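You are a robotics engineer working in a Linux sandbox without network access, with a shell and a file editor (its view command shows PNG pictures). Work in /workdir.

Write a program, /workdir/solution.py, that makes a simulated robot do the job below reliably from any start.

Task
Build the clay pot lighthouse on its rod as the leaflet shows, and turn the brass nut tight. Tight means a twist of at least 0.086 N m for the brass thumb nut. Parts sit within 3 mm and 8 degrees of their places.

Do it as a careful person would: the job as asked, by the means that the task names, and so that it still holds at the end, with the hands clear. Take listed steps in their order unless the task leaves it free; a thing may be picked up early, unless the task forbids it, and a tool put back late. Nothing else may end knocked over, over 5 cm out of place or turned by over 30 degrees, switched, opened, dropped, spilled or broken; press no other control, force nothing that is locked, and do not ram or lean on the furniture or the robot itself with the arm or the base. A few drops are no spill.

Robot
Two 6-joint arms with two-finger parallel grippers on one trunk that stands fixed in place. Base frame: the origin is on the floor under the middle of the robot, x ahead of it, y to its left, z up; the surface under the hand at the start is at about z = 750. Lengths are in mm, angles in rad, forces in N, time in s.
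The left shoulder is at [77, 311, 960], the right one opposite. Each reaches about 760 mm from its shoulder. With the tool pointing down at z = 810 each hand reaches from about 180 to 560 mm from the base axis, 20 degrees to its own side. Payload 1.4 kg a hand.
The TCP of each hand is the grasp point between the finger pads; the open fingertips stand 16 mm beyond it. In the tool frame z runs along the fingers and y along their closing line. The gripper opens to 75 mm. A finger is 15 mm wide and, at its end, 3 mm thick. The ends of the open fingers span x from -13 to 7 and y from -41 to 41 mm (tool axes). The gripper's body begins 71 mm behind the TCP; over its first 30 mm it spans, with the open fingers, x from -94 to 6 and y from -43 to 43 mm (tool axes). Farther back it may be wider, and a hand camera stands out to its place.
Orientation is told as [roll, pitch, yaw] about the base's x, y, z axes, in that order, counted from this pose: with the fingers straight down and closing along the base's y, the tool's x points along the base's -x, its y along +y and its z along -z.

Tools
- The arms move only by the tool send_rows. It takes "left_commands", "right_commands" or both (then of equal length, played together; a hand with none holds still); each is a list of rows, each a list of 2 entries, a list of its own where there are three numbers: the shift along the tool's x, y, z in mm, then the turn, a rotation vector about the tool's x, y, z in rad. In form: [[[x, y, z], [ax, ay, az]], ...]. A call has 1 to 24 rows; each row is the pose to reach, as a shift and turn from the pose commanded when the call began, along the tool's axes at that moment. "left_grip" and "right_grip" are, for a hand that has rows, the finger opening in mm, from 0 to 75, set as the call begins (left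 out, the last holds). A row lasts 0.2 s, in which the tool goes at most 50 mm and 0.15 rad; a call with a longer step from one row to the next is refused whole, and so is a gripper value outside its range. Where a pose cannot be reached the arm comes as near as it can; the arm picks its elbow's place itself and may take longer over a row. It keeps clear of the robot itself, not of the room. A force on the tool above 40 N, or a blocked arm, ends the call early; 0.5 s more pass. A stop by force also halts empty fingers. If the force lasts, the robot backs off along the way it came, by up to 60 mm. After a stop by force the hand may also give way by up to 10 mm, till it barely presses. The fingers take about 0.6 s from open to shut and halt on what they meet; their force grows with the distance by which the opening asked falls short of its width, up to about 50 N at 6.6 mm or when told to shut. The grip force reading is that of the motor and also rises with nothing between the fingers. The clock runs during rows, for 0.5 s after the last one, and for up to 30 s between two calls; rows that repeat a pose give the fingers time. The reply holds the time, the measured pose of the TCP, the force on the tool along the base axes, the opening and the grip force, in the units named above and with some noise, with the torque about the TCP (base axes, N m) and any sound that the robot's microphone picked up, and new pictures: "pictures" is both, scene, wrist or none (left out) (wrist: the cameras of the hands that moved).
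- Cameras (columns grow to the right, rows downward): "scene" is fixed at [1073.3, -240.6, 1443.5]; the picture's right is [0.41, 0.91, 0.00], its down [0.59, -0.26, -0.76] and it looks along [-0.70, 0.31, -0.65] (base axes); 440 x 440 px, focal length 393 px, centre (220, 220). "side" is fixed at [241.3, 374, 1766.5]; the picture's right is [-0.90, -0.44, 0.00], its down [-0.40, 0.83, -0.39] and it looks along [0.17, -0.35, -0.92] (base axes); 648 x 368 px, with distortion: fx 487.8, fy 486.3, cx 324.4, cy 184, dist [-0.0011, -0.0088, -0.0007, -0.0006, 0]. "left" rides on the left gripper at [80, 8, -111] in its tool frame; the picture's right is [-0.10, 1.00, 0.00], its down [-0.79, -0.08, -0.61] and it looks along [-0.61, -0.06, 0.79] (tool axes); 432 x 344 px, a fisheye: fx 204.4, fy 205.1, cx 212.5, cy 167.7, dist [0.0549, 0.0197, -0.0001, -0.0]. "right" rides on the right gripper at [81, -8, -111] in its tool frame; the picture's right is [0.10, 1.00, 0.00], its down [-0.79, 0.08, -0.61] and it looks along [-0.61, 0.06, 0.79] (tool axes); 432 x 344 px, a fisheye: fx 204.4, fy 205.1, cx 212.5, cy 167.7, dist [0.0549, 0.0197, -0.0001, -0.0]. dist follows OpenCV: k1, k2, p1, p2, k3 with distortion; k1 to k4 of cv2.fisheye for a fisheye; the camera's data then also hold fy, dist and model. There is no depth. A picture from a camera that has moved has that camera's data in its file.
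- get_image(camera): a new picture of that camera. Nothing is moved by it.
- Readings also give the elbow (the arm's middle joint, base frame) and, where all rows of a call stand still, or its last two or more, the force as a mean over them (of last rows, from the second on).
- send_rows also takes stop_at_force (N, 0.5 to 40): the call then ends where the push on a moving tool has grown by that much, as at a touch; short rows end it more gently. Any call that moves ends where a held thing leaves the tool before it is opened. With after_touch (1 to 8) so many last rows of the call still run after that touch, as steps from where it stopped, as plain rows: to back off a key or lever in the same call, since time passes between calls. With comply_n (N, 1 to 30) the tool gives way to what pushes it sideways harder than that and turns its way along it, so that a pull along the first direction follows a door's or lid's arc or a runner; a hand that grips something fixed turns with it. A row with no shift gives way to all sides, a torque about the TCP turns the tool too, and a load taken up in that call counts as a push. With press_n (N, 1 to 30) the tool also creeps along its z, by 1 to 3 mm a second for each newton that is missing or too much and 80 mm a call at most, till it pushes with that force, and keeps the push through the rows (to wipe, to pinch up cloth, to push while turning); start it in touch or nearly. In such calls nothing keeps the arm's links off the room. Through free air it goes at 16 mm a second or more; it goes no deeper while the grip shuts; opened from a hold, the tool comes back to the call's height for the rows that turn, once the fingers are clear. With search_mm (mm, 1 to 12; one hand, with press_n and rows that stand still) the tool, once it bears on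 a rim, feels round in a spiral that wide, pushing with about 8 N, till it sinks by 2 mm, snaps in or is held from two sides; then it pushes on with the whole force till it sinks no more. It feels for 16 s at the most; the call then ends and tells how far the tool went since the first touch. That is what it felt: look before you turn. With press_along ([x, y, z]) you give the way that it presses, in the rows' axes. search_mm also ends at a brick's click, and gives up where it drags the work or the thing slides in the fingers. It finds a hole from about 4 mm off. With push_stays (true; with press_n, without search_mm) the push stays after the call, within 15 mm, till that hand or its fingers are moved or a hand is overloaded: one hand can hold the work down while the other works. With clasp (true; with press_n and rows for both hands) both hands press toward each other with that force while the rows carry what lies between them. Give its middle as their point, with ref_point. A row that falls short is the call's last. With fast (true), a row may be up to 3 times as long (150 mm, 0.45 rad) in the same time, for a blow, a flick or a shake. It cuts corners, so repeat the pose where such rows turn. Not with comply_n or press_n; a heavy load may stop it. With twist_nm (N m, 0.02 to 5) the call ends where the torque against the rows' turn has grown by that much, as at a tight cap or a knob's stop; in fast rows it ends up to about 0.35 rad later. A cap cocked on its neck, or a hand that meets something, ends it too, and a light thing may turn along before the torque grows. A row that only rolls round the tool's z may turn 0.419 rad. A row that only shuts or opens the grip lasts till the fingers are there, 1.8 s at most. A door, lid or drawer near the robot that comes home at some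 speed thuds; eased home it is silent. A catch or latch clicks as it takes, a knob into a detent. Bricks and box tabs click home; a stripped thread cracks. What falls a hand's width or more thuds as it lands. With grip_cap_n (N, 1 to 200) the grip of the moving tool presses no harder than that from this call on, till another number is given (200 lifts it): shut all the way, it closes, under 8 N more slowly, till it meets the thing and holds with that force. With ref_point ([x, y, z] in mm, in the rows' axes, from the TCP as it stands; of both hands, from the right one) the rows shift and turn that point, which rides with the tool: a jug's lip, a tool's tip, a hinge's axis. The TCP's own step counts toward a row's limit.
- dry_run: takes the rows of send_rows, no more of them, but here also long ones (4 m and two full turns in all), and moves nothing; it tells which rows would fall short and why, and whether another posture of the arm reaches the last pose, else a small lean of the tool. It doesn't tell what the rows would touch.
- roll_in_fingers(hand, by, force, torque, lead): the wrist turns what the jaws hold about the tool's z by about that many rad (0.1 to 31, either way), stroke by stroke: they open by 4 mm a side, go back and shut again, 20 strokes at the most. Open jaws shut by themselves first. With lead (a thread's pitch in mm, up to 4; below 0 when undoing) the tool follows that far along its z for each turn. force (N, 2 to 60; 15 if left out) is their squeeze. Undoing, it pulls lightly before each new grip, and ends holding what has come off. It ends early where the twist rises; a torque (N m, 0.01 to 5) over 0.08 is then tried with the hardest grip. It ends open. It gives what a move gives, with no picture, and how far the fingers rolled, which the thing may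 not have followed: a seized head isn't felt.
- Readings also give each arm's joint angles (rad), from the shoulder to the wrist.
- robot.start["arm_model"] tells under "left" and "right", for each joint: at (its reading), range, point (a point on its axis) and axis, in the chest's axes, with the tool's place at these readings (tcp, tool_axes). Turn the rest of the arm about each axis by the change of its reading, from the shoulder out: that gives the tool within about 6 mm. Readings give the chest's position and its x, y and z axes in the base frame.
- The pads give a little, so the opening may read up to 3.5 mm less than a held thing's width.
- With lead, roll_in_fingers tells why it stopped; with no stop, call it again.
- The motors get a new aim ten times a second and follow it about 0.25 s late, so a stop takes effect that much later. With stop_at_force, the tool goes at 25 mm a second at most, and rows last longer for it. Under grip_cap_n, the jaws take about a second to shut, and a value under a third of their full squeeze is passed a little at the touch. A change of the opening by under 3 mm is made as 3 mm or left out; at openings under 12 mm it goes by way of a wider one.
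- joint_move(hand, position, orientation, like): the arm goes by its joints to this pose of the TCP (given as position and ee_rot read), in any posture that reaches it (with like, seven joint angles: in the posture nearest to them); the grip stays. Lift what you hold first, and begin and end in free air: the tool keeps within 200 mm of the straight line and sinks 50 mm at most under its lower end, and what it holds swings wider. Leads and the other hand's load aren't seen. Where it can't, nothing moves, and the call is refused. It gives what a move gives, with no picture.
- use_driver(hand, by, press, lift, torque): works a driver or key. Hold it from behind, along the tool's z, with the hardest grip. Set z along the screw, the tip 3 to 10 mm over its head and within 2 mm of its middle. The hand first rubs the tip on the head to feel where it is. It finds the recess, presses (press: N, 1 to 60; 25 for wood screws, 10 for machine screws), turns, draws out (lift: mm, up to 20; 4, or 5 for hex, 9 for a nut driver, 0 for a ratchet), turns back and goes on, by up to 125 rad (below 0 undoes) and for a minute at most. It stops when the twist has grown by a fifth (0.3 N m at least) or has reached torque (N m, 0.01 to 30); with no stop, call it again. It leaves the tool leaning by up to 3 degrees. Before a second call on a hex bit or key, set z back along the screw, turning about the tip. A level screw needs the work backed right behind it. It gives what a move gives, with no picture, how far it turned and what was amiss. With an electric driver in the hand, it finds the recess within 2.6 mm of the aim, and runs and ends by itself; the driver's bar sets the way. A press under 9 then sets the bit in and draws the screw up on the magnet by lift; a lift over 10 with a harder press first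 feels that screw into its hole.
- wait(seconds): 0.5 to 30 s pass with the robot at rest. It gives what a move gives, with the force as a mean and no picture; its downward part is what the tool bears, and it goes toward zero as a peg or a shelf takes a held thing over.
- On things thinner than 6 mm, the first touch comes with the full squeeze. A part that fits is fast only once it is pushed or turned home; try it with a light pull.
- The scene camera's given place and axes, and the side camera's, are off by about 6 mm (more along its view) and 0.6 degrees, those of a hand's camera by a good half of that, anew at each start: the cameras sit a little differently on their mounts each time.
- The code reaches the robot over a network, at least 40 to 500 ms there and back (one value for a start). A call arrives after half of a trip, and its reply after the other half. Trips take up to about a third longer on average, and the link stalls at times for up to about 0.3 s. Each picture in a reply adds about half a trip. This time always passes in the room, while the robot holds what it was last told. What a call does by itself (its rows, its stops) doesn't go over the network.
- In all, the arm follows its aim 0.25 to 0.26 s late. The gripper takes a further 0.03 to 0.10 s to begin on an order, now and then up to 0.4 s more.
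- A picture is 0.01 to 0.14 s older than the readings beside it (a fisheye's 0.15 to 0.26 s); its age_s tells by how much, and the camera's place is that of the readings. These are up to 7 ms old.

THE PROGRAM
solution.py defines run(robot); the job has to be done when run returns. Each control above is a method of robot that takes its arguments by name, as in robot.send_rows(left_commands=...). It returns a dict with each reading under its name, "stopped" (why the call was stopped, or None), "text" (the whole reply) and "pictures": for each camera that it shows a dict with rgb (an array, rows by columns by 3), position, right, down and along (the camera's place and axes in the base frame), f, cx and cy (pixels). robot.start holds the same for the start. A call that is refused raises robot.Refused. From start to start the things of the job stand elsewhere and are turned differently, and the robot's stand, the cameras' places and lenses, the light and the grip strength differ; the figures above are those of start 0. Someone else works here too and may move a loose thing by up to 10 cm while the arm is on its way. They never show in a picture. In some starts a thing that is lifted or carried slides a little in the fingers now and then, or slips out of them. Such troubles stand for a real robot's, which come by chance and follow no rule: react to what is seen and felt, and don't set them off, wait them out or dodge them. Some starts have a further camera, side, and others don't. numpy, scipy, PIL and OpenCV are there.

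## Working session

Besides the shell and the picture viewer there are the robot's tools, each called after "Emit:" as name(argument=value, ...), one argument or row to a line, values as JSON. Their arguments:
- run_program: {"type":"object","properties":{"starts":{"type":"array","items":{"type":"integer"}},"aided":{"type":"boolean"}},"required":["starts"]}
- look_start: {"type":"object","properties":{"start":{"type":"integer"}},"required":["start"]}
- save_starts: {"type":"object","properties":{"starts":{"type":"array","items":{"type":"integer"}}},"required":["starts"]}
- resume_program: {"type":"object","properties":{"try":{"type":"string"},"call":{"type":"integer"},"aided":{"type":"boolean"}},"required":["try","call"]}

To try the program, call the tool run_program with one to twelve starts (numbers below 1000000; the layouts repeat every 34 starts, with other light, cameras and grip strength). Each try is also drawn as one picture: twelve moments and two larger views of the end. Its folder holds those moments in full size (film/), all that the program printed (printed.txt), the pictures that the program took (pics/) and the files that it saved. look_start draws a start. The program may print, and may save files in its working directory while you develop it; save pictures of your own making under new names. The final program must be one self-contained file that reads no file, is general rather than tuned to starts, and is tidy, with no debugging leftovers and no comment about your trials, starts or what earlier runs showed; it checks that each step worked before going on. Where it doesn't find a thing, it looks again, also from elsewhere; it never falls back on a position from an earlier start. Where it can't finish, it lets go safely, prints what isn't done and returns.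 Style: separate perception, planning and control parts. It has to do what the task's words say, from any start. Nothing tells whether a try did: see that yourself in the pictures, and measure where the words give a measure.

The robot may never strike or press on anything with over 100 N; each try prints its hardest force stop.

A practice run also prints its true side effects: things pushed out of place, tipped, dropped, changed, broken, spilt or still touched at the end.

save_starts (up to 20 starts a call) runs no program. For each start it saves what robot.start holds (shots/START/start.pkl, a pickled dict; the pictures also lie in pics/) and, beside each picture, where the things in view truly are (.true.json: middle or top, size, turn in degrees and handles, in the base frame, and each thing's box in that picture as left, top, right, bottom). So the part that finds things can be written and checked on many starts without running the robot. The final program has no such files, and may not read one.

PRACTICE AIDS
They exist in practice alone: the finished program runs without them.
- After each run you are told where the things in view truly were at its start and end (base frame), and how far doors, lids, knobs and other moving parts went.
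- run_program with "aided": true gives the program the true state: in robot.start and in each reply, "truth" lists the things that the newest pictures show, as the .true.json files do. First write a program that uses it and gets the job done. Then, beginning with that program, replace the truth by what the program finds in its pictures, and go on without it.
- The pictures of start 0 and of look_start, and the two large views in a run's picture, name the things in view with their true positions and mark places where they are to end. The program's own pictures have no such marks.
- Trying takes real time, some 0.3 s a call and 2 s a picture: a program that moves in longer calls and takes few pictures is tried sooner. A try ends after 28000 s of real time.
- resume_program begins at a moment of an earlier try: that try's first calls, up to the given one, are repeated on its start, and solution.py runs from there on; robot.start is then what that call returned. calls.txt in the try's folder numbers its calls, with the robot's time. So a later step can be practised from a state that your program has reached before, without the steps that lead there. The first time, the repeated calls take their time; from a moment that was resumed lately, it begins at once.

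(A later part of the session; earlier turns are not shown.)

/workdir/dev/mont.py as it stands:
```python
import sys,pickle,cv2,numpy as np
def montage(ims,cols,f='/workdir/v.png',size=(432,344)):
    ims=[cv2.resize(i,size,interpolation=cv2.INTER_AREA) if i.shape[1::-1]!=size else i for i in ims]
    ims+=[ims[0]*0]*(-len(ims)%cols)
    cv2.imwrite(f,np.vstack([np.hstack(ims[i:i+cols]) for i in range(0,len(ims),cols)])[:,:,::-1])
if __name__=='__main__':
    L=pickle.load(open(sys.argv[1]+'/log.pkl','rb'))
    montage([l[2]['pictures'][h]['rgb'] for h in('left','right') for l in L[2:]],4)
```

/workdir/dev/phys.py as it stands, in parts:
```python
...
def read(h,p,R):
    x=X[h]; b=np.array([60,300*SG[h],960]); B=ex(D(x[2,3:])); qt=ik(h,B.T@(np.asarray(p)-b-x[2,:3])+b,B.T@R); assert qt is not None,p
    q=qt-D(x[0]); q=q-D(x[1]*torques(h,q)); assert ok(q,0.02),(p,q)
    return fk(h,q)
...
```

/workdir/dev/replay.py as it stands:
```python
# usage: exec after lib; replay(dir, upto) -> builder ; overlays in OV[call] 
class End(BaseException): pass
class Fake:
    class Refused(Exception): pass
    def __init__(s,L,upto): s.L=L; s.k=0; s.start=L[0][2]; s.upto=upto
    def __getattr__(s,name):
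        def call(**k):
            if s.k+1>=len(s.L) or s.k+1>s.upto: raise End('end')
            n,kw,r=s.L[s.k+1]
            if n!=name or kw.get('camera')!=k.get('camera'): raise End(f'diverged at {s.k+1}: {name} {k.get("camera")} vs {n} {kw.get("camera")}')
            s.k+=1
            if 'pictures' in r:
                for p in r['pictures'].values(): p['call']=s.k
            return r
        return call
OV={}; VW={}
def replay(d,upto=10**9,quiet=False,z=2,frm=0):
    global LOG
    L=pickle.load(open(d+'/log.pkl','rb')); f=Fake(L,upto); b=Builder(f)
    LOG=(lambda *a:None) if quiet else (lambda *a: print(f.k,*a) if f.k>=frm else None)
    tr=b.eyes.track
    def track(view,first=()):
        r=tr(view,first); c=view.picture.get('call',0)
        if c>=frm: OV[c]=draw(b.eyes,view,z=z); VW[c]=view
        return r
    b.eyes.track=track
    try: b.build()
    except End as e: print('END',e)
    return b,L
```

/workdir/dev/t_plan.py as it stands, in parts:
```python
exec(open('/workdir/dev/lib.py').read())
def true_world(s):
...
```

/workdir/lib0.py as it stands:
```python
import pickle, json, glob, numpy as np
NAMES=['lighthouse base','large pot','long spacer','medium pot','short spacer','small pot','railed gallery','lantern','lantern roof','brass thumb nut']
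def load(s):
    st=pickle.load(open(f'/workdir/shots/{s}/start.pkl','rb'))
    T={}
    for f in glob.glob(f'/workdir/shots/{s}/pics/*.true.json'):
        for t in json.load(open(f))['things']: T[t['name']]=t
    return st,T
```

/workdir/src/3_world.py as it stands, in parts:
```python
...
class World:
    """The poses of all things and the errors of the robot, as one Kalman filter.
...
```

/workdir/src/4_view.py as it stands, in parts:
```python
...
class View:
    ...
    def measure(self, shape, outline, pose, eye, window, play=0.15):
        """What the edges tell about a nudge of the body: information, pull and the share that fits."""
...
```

Emit:
run_program(
  starts=[1,3,10,25],
)

```text
start 1: the program ran to its end; ended at 356 s after 304 calls; force stops 0; side effects: none; picture: runs/023_start1/film.png
truly, at the start (base frame, mm): lighthouse base middle [388.0, 32.0, 866.0], turned 82.0 degrees; large pot middle [472.0, 307.0, 789.0], turned 37.0 degrees; long spacer middle [277.0, 163.0, 779.0], turned -131.0 degrees; medium pot middle [450.0, -322.0, 784.0], turned 142.0 degrees; short spacer middle [201.0, -290.0, 775.0], turned -162.0 degrees; small pot middle [342.0, 189.0, 779.0], turned 124.0 degrees; railed gallery middle [266.0, -18.0, 767.0], turned -30.0 degrees; lantern middle [274.0, -147.0, 772.0], turned -117.0 degrees; lantern roof middle [363.0, -288.0, 768.0], turned 81.0 degrees; brass thumb nut middle [264.0, -84.0, 768.0], turned 71.0 degrees; green project board middle [363.0, -32.0, 754.0], turned -90.0 degrees; pot lighthouse leaflet middle [658.0, -118.0, 883.0], turned -92.0 degrees; statice sprig middle [491.0, 399.0, 793.0], turned 180.0 degrees
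truly, at the end (base frame, mm): lighthouse base middle [388.0, 33.0, 866.0], turned 82.0 degrees; large pot middle [388.0, 34.0, 805.0], turned -60.0 degrees; long spacer middle [391.0, -123.0, 779.0], turned -174.0 degrees; medium pot middle [450.0, -322.0, 784.0], turned 142.0 degrees; short spacer middle [201.0, -290.0, 775.0], turned -162.0 degrees; small pot middle [342.0, 189.0, 779.0], turned 124.0 degrees; railed gallery middle [266.0, -18.0, 767.0], turned -30.0 degrees; lantern middle [274.0, -147.0, 772.0], turned -117.0 degrees; lantern roof middle [363.0, -288.0, 768.0], turned 81.0 degrees; brass thumb nut middle [264.0, -84.0, 768.0], turned 71.0 degrees; statice sprig middle [491.0, 399.0, 793.0], turned 180.0 degrees; grey marker cap middle [543.0, 464.0, 845.0], turned -116.0 degrees; bunny tail middle [504.0, 423.0, 799.0], turned 180.0 degrees; straw flower middle [520.0, 404.0, 799.0], turned 180.0 degrees; small cotton boll middle [487.0, 409.0, 788.0], turned 180.0 degrees; mint marker cap middle [557.0, 448.0, 842.0], turned -126.0 degrees
Not done: the long spacer is not built in: the long spacer cannot go on the rod as it is held. Not on the rod: long spacer, medium pot, short spacer, small pot, railed gallery, lantern, lantern roof, brass thumb nut. The nut is not tight.

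start 3: the program ran to its end; ended at 228 s after 162 calls; force stops 0; side effects: none; picture: runs/023_start3/film.png
truly, at the start (base frame, mm): lighthouse base middle [526.0, 106.0, 866.0], turned -86.0 degrees; large pot middle [588.0, 245.0, 789.0], turned -163.0 degrees; long spacer middle [463.0, 193.0, 779.0], turned -19.0 degrees; medium pot middle [570.0, -190.0, 784.0], turned -150.0 degrees; short spacer middle [480.0, -266.0, 775.0], turned 47.0 degrees; small pot middle [328.0, 267.0, 779.0], turned -110.0 degrees; railed gallery middle [357.0, -171.0, 767.0], turned 137.0 degrees; lantern middle [458.0, 281.0, 772.0], turned 138.0 degrees; lantern roof middle [604.0, -93.0, 768.0], turned -19.0 degrees; brass thumb nut middle [373.0, 15.0, 768.0], turned -90.0 degrees; green project board middle [466.0, 40.0, 754.0], turned -88.0 degrees; statice sprig middle [591.0, 499.0, 793.0], turned 180.0 degrees; small cotton boll middle [587.0, 509.0, 788.0], turned 180.0 degrees; seed head middle [606.0, 496.0, 794.0], turned 180.0 degrees; bunny tail middle [604.0, 523.0, 799.0], turned 180.0 degrees; cotton boll middle [598.0, 537.0, 791.0], turned 180.0 degrees
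truly, at the end (base frame, mm): lighthouse base middle [526.0, 106.0, 866.0], turned -86.0 degrees; large pot middle [526.0, 107.0, 805.0], turned 150.0 degrees; long spacer middle [469.0, -47.0, 779.0], turned -94.0 degrees; medium pot middle [570.0, -190.0, 784.0], turned -150.0 degrees; short spacer middle [480.0, -266.0, 775.0], turned 47.0 degrees; small pot middle [328.0, 267.0, 779.0], turned -110.0 degrees; railed gallery middle [357.0, -171.0, 767.0], turned 137.0 degrees; lantern middle [458.0, 281.0, 772.0], turned 138.0 degrees; lantern roof middle [604.0, -93.0, 768.0], turned -19.0 degrees; brass thumb nut middle [373.0, 15.0, 768.0], turned -90.0 degrees; statice sprig middle [591.0, 499.0, 793.0], turned 180.0 degrees; small cotton boll middle [587.0, 509.0, 788.0], turned 180.0 degrees; seed head middle [606.0, 496.0, 794.0], turned 180.0 degrees; bunny tail middle [604.0, 523.0, 799.0], turned 180.0 degrees; straw flower middle [620.0, 504.0, 799.0], turned 180.0 degrees; cotton boll middle [598.0, 537.0, 791.0], turned 180.0 degrees
Not done: the long spacer is not built in: the long spacer is not between the fingers. Not on the rod: long spacer, medium pot, short spacer, small pot, railed gallery, lantern, lantern roof, brass thumb nut. The nut is not tight.

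start 10: the program ran to its end; ended at 209 s after 187 calls; force stops 0; side effects: none; picture: runs/023_start10/film.png
truly, at the start (base frame, mm): lighthouse base middle [493.0, -25.0, 866.0], turned -172.0 degrees; large pot middle [517.0, 330.0, 789.0], turned 49.0 degrees; long spacer middle [453.0, -160.0, 779.0], turned 93.0 degrees; medium pot middle [528.0, -318.0, 784.0], turned 60.0 degrees; short spacer middle [392.0, -86.0, 775.0], turned 116.0 degrees; small pot middle [350.0, 302.0, 779.0], turned -148.0 degrees; railed gallery middle [437.0, -327.0, 767.0], turned 16.0 degrees; lantern middle [438.0, 307.0, 772.0], turned 4.0 degrees; lantern roof middle [304.0, 69.0, 768.0], turned -68.0 degrees; brass thumb nut middle [371.0, -304.0, 768.0], turned -25.0 degrees; statice sprig middle [591.0, 449.0, 793.0], turned 180.0 degrees; bunny tail middle [604.0, 473.0, 799.0], turned 180.0 degrees; green project board middle [451.0, 24.0, 754.0], turned -87.0 degrees; cotton boll middle [598.0, 487.0, 791.0], turned 180.0 degrees; straw flower middle [620.0, 454.0, 799.0], turned 180.0 degrees; dried flower pot middle [612.0, 462.0, 770.0], turned 180.0 degrees
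truly, at the end (base frame, mm): lighthouse base middle [492.0, -24.0, 866.0], turned -172.0 degrees; large pot middle [492.0, -23.0, 805.0], turned -26.0 degrees; long spacer middle [385.0, 53.0, 779.0], turned 37.0 degrees; medium pot middle [528.0, -318.0, 784.0], turned 60.0 degrees; short spacer middle [392.0, -86.0, 775.0], turned 116.0 degrees; small pot middle [350.0, 302.0, 779.0], turned -148.0 degrees; railed gallery middle [437.0, -327.0, 767.0], turned 16.0 degrees; lantern middle [438.0, 307.0, 772.0], turned 4.0 degrees; lantern roof middle [304.0, 69.0, 768.0], turned -68.0 degrees; brass thumb nut middle [371.0, -304.0, 768.0], turned -25.0 degrees; statice sprig middle [591.0, 449.0, 793.0], turned 180.0 degrees; seed head middle [606.0, 446.0, 794.0], turned 180.0 degrees; straw flower middle [620.0, 454.0, 799.0], turned 180.0 degrees; cotton boll middle [598.0, 487.0, 791.0], turned 180.0 degrees; grey marker cap middle [643.0, 514.0, 845.0], turned -116.0 degrees; mint marker cap middle [657.0, 498.0, 842.0], turned -126.0 degrees
Not done: the long spacer is not built in: the long spacer is not between the fingers. Not on the rod: long spacer, medium pot, short spacer, small pot, railed gallery, lantern, lantern roof, brass thumb nut. The nut is not tight.

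start 25: the program ran to its end; ended at 172 s after 125 calls; force stops 0; side effects: none; picture: runs/023_start25/film.png
truly, at the start (base frame, mm): lighthouse base middle [388.0, 154.0, 866.0], turned -88.0 degrees; large pot middle [260.0, 157.0, 789.0], turned 133.0 degrees; long spacer middle [366.0, 453.0, 779.0], turned 84.0 degrees; medium pot middle [410.0, -152.0, 784.0], turned -11.0 degrees; short spacer middle [501.0, 6.0, 775.0], turned -105.0 degrees; small pot middle [506.0, 221.0, 779.0], turned 125.0 degrees; railed gallery middle [278.0, -151.0, 767.0], turned 97.0 degrees; lantern middle [310.0, 396.0, 772.0], turned -131.0 degrees; lantern roof middle [345.0, 279.0, 768.0], turned 16.0 degrees; brass thumb nut middle [232.0, 236.0, 768.0], turned -13.0 degrees; green project board middle [358.0, 153.0, 754.0], turned -88.0 degrees; statice sprig middle [491.0, 599.0, 793.0], turned 180.0 degrees; seed head middle [507.0, 596.0, 794.0], turned 180.0 degrees; small cotton boll middle [487.0, 609.0, 788.0], turned 180.0 degrees; straw flower middle [521.0, 604.0, 799.0], turned 180.0 degrees; bunny tail middle [504.0, 623.0, 799.0], turned 180.0 degrees
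truly, at the end (base frame, mm): lighthouse base middle [387.0, 153.0, 866.0], turned -88.0 degrees; large pot middle [386.0, 153.0, 805.0], turned 125.0 degrees; long spacer middle [395.0, -21.0, 779.0], turned -37.0 degrees; medium pot middle [410.0, -152.0, 784.0], turned -11.0 degrees; short spacer middle [501.0, 6.0, 775.0], turned -105.0 degrees; small pot middle [506.0, 221.0, 779.0], turned 125.0 degrees; railed gallery middle [278.0, -151.0, 767.0], turned 97.0 degrees; lantern middle [310.0, 396.0, 772.0], turned -131.0 degrees; lantern roof middle [345.0, 279.0, 768.0], turned 16.0 degrees; brass thumb nut middle [232.0, 236.0, 768.0], turned -13.0 degrees; statice sprig middle [491.0, 599.0, 793.0], turned 180.0 degrees; seed head middle [507.0, 596.0, 794.0], turned 180.0 degrees; straw flower middle [521.0, 604.0, 799.0], turned 180.0 degrees; small cotton boll middle [487.0, 609.0, 788.0], turned 180.0 degrees; bunny tail middle [504.0, 623.0, 799.0], turned 180.0 degrees; green project board middle [358.0, 153.0, 754.0], turned -88.0 degrees
Not done: the long spacer is not built in: the long spacer is not between the fingers. Not on the rod: long spacer, medium pot, short spacer, small pot, railed gallery, lantern, lantern roof, brass thumb nut. The nut is not tight.
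```

```bash
cd /workdir; for s in 10 25; do cat runs/023_start$s/trace.txt | cut -c1-200 | head -48; echo; done; head -40 runs/023_start1/trace.txt | cut -c1-200
```

```text
28/31 fingers left 0.99 [ 0.  -1.4 -3.7]
28/31 fingers right 0.99 [ 3.3  2.8 -0.8]
28/31 grasp large pot left lean 60 cost 0.1 tight False relay False at [514. 327. 801.]
31/47 confirm large pot merit 1.13 near 1.08 axis [0. 0. 1.] was [0. 0. 1.] off [-0.1  0.   0.1]
33/49 at grasp [ 2.9  0.1 -3.1] True
35/53 width 51.9 error [-1.6 -1.5 -1.5]
40/61 over rod [ 1.1 -2.1  6.8] hold [-0.17 -0.02 -0.41  0.   -0.01 -0.  ] [['brass', 'large', 'mediu', 'raile'], ['base', 'lante', 'large', 'long ', 'mediu', 'raile']]
46/66 align [ 0.3 -0.3 -0.9] sd [0.69 0.42 0.35] [[True, False], [True, True]] tilt [ 0.1 -0.6]
47/68 past 14.3 [-0.6, -0.6, 0.4]
49/68 seen past [ 2.3 -0.5 14.7]
50/72 lowered [ 0.6 -0.7 -0.6] [-1.3, 0.3, -0.5]
54/74 seat [-0.1  0.1 -0.2] [ 0.2 -0.2] [[True, False], [True, False]] base [487.4 -27.3]
54/74 grasp long spacer left lean 56 cost 0.9 tight False relay False at [ 446. -162.  792.]
58/83 confirm long spacer merit 1.14 near 1.20 axis [-0.  0.  1.] was [-0.01  0.01  1.  ] off [0.1 0.  0.2]
60/86 at grasp [ 0.4 -1.1 -2.4] True
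63/90 width 18.3 error [-2.   1.9 -2.1]
72/99 search ['base'] found {'base': [[0.0, 0.0, 1.0], [487.3, -27.2, 759.0]]}
80/104 search ['base'] found {'base': [[0.0, 0.0, 1.0], [487.1, -26.6, 759.0]]}
87/107 search ['base'] found {'base': [[-0.0, 0.0, 1.0], [487.1, -26.7, 759.0]]}
95/112 search ['base'] found {'base': [[-0.0, 0.0, 1.0], [487.8, -27.1, 759.0]]}
95/112 TROUBLE the long spacer does not come to stand over the rod
102/123 grasp long spacer left lean 60 cost 0.4 tight False relay False at [386.  49. 792.]
106/130 confirm long spacer merit 0.98 near 0.94 axis [-0. -0.  1.] was [-0. -0.  1.] off [ 0.2 -0.1  0. ]
108/132 at grasp [ 1.   1.1 -2. ] True
113/138 width 18.3 error [0.  0.3 0.7]
122/147 search ['base'] found {'base': [[0.0, 0.0, 1.0], [487.5, -27.5, 759.1]]}
129/150 search ['base'] found {'base': [[0.0, 0.0, 1.0], [487.4, -27.4, 759.1]]}
136/152 search ['base'] found {'base': [[-0.0, -0.0, 1.0], [487.6, -27.3, 759.0]]}
143/155 search ['base'] found {'base': [[0.0, -0.0, 1.0], [487.5, -27.5, 759.1]]}
143/155 TROUBLE the long spacer does not come to stand over the rod
152/171 grasp long spacer right lean 60 cost 0.4 tight False relay False at [385.  49. 792.]
156/178 confirm long spacer merit 0.78 near 0.53 axis [0. 0. 1.] was [0. 0. 1.] off [1.1 0.6 0.1]
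158/180 at grasp [ 2.6 -1.7 -2.8] False
159/182 TROUBLE the long spacer is not between the fingers
159/182 grasp long spacer right lean 60 cost 0.4 tight False relay False at [380.  49. 791.]
162/183 confirm long spacer merit 0.78 near 0.50 axis [ 0. -0.  1.] was [0. 0. 1.] off [0.6 0.3 0.1]
164/185 at grasp [ 2.4 -1.6 -2.4] False
165/187 TROUBLE the long spacer is not between the fingers
165/187 grasp long spacer right lean 60 cost 0.4 tight False relay False at [380.  49. 792.]
168/188 confirm long spacer merit 0.81 near 0.55 axis [ 0. -0.  1.] was [ 0. -0.  1.] off [0.7 0.3 0.1]
170/190 at grasp [ 3.  -1.1 -3.4] False
171/192 TROUBLE the long spacer is not between the fingers
171/192 grasp long spacer right lean 60 cost 0.4 tight False relay False at [380.  49. 792.]
174/193 confirm long spacer merit 0.79 near 0.55 axis [0. 0. 1.] was [ 0. -0.  1.] off [1.2 0.6 0. ]
176/196 at grasp [ 3.2 -1.6 -3.9] False
177/197 TROUBLE the long spacer is not between the fingers
177/197 grasp long spacer right lean 60 cost 0.4 tight False relay False at [380.  49. 792.]
180/199 confirm long spacer merit 0.81 near 0.53 axis [0. 0. 1.] was [0. 0. 1.] off [0.6 0.3 0.1]

29/37 fingers left 0.99 [ 2.7 -0.8 -2.8]
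29/37 fingers right 0.98 [ 1.2 -1.8  0.6]
29/37 grasp large pot right lean 60 cost 0.1 tight False relay False at [259. 157. 800.]
32/53 confirm large pot merit 1.16 near 1.08 axis [0. 0. 1.] was [0. 0. 1.] off [-0.   0.1  0.1]
34/56 at grasp [ 0.9  1.9 -2.8] True
36/59 width 52.0 error [-1.1 -2.  -2.1]
41/67 over rod [-0.9  3.  11.2] hold [ 1.25 -0.06  1.03  0.   -0.02 -0.  ] [['lante', 'large', 'long '], ['base', 'lante', 'large', 'long ', 'mediu', 'raile', 'short', 'small']]
50/76 align [1.2 0.2 0.4] sd [0.62 0.44 0.37] [[True, False], [True, True]] tilt [0.6 0.9]
52/79 past 16.2 [0.7, -0.7, -0.3]
54/79 seen past [ 1.3  1.4 15.7]
55/83 lowered [0.1 0.5 0.2] [1.0, -0.4, 0.3]
59/85 seat [-0.1 -0.   0.4] [-0.4 -0.4] [[True, False], [True, False]] base [385.8 154.3]
59/85 grasp long spacer left lean 56 cost 0.9 tight False relay False at [361. 454. 792.]
62/90 confirm long spacer merit 1.05 near 0.98 axis [-0.  0.  1.] was [-0.  0.  1.] off [ 0.1  0.1 -0. ]
64/92 at grasp [ 0.2 -3.9 -3.9] True
67/97 width 18.4 error [-1.  -0.3  0.6]
77/112 search ['base'] found {'base': [[-0.0, 0.0, 1.0], [386.2, 154.3, 759.1]]}
77/112 TROUBLE the long spacer cannot go on the rod as it is held
85/127 grasp long spacer left lean 56 cost 0.9 tight False relay False at [389. -23. 792.]
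88/132 confirm long spacer merit 1.06 near 1.06 axis [-0.  0.  1.] was [-0.  0.  1.] off [ 0.4 -0.5 -0. ]
90/135 at grasp [ 3.   0.5 -2.6] False
91/136 TROUBLE the long spacer is not between the fingers
91/136 grasp long spacer left lean 56 cost 0.9 tight False relay False at [392. -19. 792.]
94/138 confirm long spacer merit 1.05 near 1.03 axis [0. 0. 1.] was [0. 0. 1.] off [ 0.7 -0.6  0. ]
96/140 at grasp [ 0.8 -1.  -3.2] False
97/142 TROUBLE the long spacer is not between the fingers
97/142 grasp long spacer left lean 56 cost 0.9 tight False relay False at [392. -19. 792.]
100/144 confirm long spacer merit 1.05 near 1.04 axis [0. 0. 1.] was [0. 0. 1.] off [ 0.8 -0.3  0.1]
102/146 at grasp [ 0.4 -0.4 -2.7] False
103/148 TROUBLE the long spacer is not between the fingers
103/148 grasp long spacer left lean 56 cost 0.9 tight False relay False at [392. -19. 792.]
106/149 confirm long spacer merit 1.06 near 1.05 axis [0. 0. 1.] was [0. 0. 1.] off [ 0.7 -0.4  0.1]
108/152 at grasp [ 0.6 -1.  -3.3] False
109/154 TROUBLE the long spacer is not between the fingers
109/154 grasp long spacer left lean 56 cost 0.9 tight False relay False at [392. -19. 792.]
112/155 confirm long spacer merit 1.07 near 1.03 axis [0. 0. 1.] was [0.   0.01 1.  ] off [0.2 0.1 0.2]
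114/158 at grasp [ 1.6 -1.8 -2.9] False
115/159 TROUBLE the long spacer is not between the fingers
115/159 grasp long spacer left lean 56 cost 0.9 tight False relay False at [392. -19. 792.]
118/161 confirm long spacer merit 1.05 near 1.04 axis [0. 0. 1.] was [0.   0.01 1.  ] off [ 0.8 -0.4  0.1]
120/163 at grasp [ 0.6 -1.3 -2.6] False
121/165 TROUBLE the long spacer is not between the fingers
125/172 real 274 cpu 24

28/36 fingers left 0.99 [-1.  -1.2 -1.1]
28/36 fingers right 0.98 [1.1 1.9 0.4]
28/36 grasp large pot left lean 60 cost 0.1 tight False relay False at [474. 300. 800.]
31/52 confirm large pot merit 0.98 near 0.96 axis [0. 0. 1.] was [-0.  0.  1.] off [0.1 0.1 0. ]
33/55 at grasp [ 2.3 -1.3 -1.7] True
36/60 width 52.5 error [-1.8 -0.8 -0.5]
41/70 over rod [ 0.9 -2.7  3.1] hold [-0.09 -0.12 -0.79 -0.   -0.01  0.  ] [['lante', 'lante', 'large', 'mediu', 'short'], ['base', 'lante', 'large', 'long ', 'mediu', 'small']]
48/77 align [-0.3  0.  -0. ] sd [0.68 0.42 0.34] [[True, False], [True, True]] tilt [ 1.1 -0.5]
49/80 past 13.6 [-0.4, -0.1, -0.5]
51/80 seen past [ 1.7 -0.1 14.1]
52/84 lowered [ 1.8  0.1 -1. ] [0.2, 0.3, 0.5]
56/87 seat [-0.1  0.1 -0. ] [0.1 0.2] [[True, False], [True, False]] base [390.6  25.1]
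56/87 grasp long spacer right lean 56 cost 1.0 tight False relay False at [278. 152. 792.]
60/95 confirm long spacer merit 1.04 near 1.02 axis [ 0. -0.  1.] was [ 0.01 -0.    1.  ] off [ 0.3  0.2 -0. ]
62/98 at grasp [ 0.3  1.4 -0.6] True
66/104 width 18.2 error [-0.8 -0.5 -1. ]
75/114 search ['base'] found {'base': [[0.0, -0.0, 1.0], [389.4, 22.9, 759.0]]}
84/127 search ['base'] found {'base': [[0.0, 0.0, 1.0], [390.1, 24.5, 759.0]]}
87/130 slid in the fingers
93/130 search ['base'] found {'base': [[0.0, 0.0, 1.0], [389.6, 24.3, 759.0]]}
93/130 TROUBLE the long spacer cannot go on the rod as it is held
106/149 grasp long spacer right lean 56 cost 0.9 tight False relay False at [ 394. -133.  792.]
109/152 confirm long spacer merit 1.01 near 0.98 axis [-0.  0.  1.] was [-0.  0.  1.] off [0.1 0.1 0.1]
111/155 at grasp [-0.1  2.9 -1.3] True
115/161 width 18.2 error [ 0.  -0.3  1.6]
123/165 search ['base'] found {'base': [[0.0, 0.0, 1.0], [390.0, 24.5, 759.0]]}
126/169 TROUBLE the long spacer is not to be seen in the fingers
139/184 grasp long spacer right lean 56 cost 0.8 tight False relay False at [ 394. -132.  792.]
142/186 confirm long spacer merit 0.98 near 0.92 axis [-0. -0.  1.] was [-0. -0.  1.] off [-0.2 -0.1  0.2]
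144/189 at grasp [ 0.7  1.5 -1.2] True
147/194 width 18.6 error [-1.4 -1.8 -0.1]
155/198 search ['base'] found {'base': [[0.0, 0.0, 1.0], [389.9, 24.8, 759.0]]}
162/202 search ['base'] found {'base': [[0.0, 0.0, 1.0], [389.9, 24.7, 759.0]]}
169/206 search ['base'] found {'base': [[0.0, 0.0, 1.0], [389.8, 24.6, 759.0]]}
169/206 TROUBLE the long spacer cannot go on the rod as it is held
182/223 grasp long spacer right lean 56 cost 0.9 tight False relay False at [ 394. -131.  792.]
185/225 confirm long spacer merit 0.99 near 0.96 axis [-0. -0.  1.] was [-0. -0.  1.] off [-0.6 -0.6 -0.4]
187/227 at grasp [ 0.1  1.6 -1.9] True
189/231 width 18.4 error [-2.8 -0.9 -2.1]
197/236 search ['base'] found {'base': [[0.0, -0.0, 1.0], [389.9, 24.9, 759.0]]}
```

```bash
cd /workdir && cat > /tmp/a.py <<'E'
exec(open('/workdir/dev/lib.py').read()); exec(open('/workdir/dev/replay.py').read())
up=World.update
def update(s,name,camera,fg,measure,windows):
    fits=[]
    def m(p,e,w):
        r=measure(p,e,w); fits.append(round(float(r[2]),2)); return r
    r=up(s,name,camera,fg,m,windows)
    if name in('base','long spacer') and len(OV)>0: print('  ',name,camera,round(r[0],2),fits)
    return r
World.update=update
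class D(list):
    def append(s,e):
        if isinstance(e,tuple) and e[0] in('base','long spacer') and len(OV)>0: print('  ',e[0],e[1],np.round(e[2:6],2),e[6])
DEBUG=D([0])
b,L=replay('/workdir/runs/023_start10',160,frm=52)
ks=[k for k in OV]; print(ks)
montage([OV[k] for k in (53,54,67,68,156,158)],2,size=(864,688))
E
python3 /tmp/a.py | cut -c1-150 | (head -50; echo; tail -22)
```

```text
   long spacer right camera 0.8 [0.79, 0.8, 0.8]
   long spacer right camera [1.   0.59 0.94 0.07] True
54 seat [-0.1  0.1 -0.2] [ 0.2 -0.2] [[True, False], [True, False]] base [487.4 -27.3]
54 grasp long spacer left lean 56 cost 0.9 tight False relay False at [ 446. -162.  792.]
   long spacer scene camera 0.85 [0.85, 0.85, 0.85]
   long spacer scene camera [0.73 0.49 0.96 0.07] True
   long spacer left camera 0.83 [0.7, 0.82, 0.83]
   long spacer left camera [1.   0.68 0.99 0.09] True
58 confirm long spacer merit 1.14 near 1.20 axis [-0.  0.  1.] was [-0.01  0.01  1.  ] off [0.1 0.  0.2]
   long spacer left camera 0.9 [0.89, 0.9, 0.9]
   long spacer left camera [0.2  0.83 0.44 0.42] True
60 at grasp [ 0.4 -1.1 -2.4] True
63 width 18.3 error [-2.   1.9 -2.1]
   long spacer left camera 0.84 [0.75, 0.88, 0.86, 0.84]
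   long spacer left camera [0.9  0.89 0.93 0.81] True
   long spacer right camera 0.68 [0.6, 0.66, 0.68]
   long spacer right camera [0.58 0.55 0.79 0.4 ] True
   long spacer left camera 0.85 [0.86, 0.86, 0.85]
   long spacer left camera [0.85 0.87 0.94 0.81] True
   long spacer right camera 0.69 [0.63, 0.67, 0.69]
   long spacer right camera [0.58 0.57 0.75 0.4 ] True
72 search ['base'] found {'base': [[0.0, 0.0, 1.0], [487.3, -27.2, 759.0]]}
   long spacer left camera 0.87 [0.78, 0.9, 0.89, 0.87]
   long spacer left camera [0.85 0.93 0.87 0.65] True
   long spacer right camera 0.75 [0.59, 0.74, 0.75]
   long spacer right camera [0.58 0.7  0.65 0.56] True
   long spacer scene camera 0.97 [0.97, 0.97, 0.97]
   long spacer scene camera [0.29 0.84 0.97 0.1 ] True
   long spacer left camera 0.91 [0.92, 0.91, 0.91]
   long spacer left camera [0.85 0.92 0.89 0.67] True
   long spacer right camera 0.74 [0.76, 0.77, 0.74]
   long spacer right camera [0.58 0.71 0.65 0.58] True
80 search ['base'] found {'base': [[0.0, 0.0, 1.0], [487.1, -26.6, 759.0]]}
   long spacer left camera 0.87 [0.72, 0.91, 0.89, 0.87]
   long spacer left camera [0.85 0.93 0.9  0.65] True
   long spacer right camera 0.69 [0.65, 0.68, 0.69]
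   long spacer right camera [0.58 0.7  0.59 0.6 ] True
   long spacer scene camera 0.83 [0.69, 0.8, 0.83]
   long spacer scene camera [0.29 0.82 0.95 0.08] True
   long spacer left camera 0.89 [0.89, 0.89, 0.89]
   long spacer left camera [0.85 0.92 0.89 0.67] True
   long spacer right camera 0.72 [0.7, 0.73, 0.72]
   long spacer right camera [0.58 0.71 0.61 0.6 ] True
87 search ['base'] found {'base': [[-0.0, 0.0, 1.0], [487.1, -26.7, 759.0]]}
   long spacer left camera 0.87 [0.77, 0.88, 0.88, 0.87]
   long spacer left camera [0.85 0.91 0.95 0.8 ] True
   long spacer right camera 0.71 [0.64, 0.7, 0.71]
   long spacer right camera [0.58 0.69 0.77 0.39] True
   long spacer scene camera 0.98 [0.96, 0.98, 0.98]
   long spacer scene camera [0.21 0.83 0.98 0.07] True

   long spacer right camera 0.71 [0.59, 0.67, 0.71]
   long spacer right camera [0.5  0.63 0.59 0.41] True
   long spacer left camera 0.89 [0.88, 0.89, 0.89]
   long spacer left camera [0.9  0.81 0.65 0.83] True
   long spacer right camera 0.63 [0.59, 0.64, 0.63]
   long spacer right camera [0.5  0.66 0.65 0.42] True
143 search ['base'] found {'base': [[0.0, -0.0, 1.0], [487.5, -27.5, 759.1]]}
143 TROUBLE the long spacer does not come to stand over the rod
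   long spacer left camera 0.84 [0.69, 0.82, 0.85, 0.84]
   long spacer left camera [0.9  0.72 0.4  0.33] True
152 grasp long spacer right lean 60 cost 0.4 tight False relay False at [385.  49. 792.]
   long spacer scene camera 0.84 [0.83, 0.84, 0.84]
   long spacer scene camera [1.   0.74 0.98 0.07] True
   long spacer right camera 0.76 [0.7, 0.77, 0.76]
   long spacer right camera [1.   0.74 0.37 0.1 ] True
156 confirm long spacer merit 0.78 near 0.53 axis [0. 0. 1.] was [0. 0. 1.] off [1.1 0.6 0.1]
   long spacer right camera [1.   0.82 0.24 0.51] False
158 at grasp [ 2.6 -1.7 -2.8] False
159 TROUBLE the long spacer is not between the fingers
159 grasp long spacer right lean 60 cost 0.4 tight False relay False at [380.  49. 791.]
END end
[53, 54, 57, 58, 60, 67, 68, 69, 70, 71, 72, 75, 76, 77, 78, 79, 80, 82, 83, 84, 85, 86, 87, 90, 91, 92, 93, 94, 95, 99, 105, 106, 108, 117, 118, 119,
```

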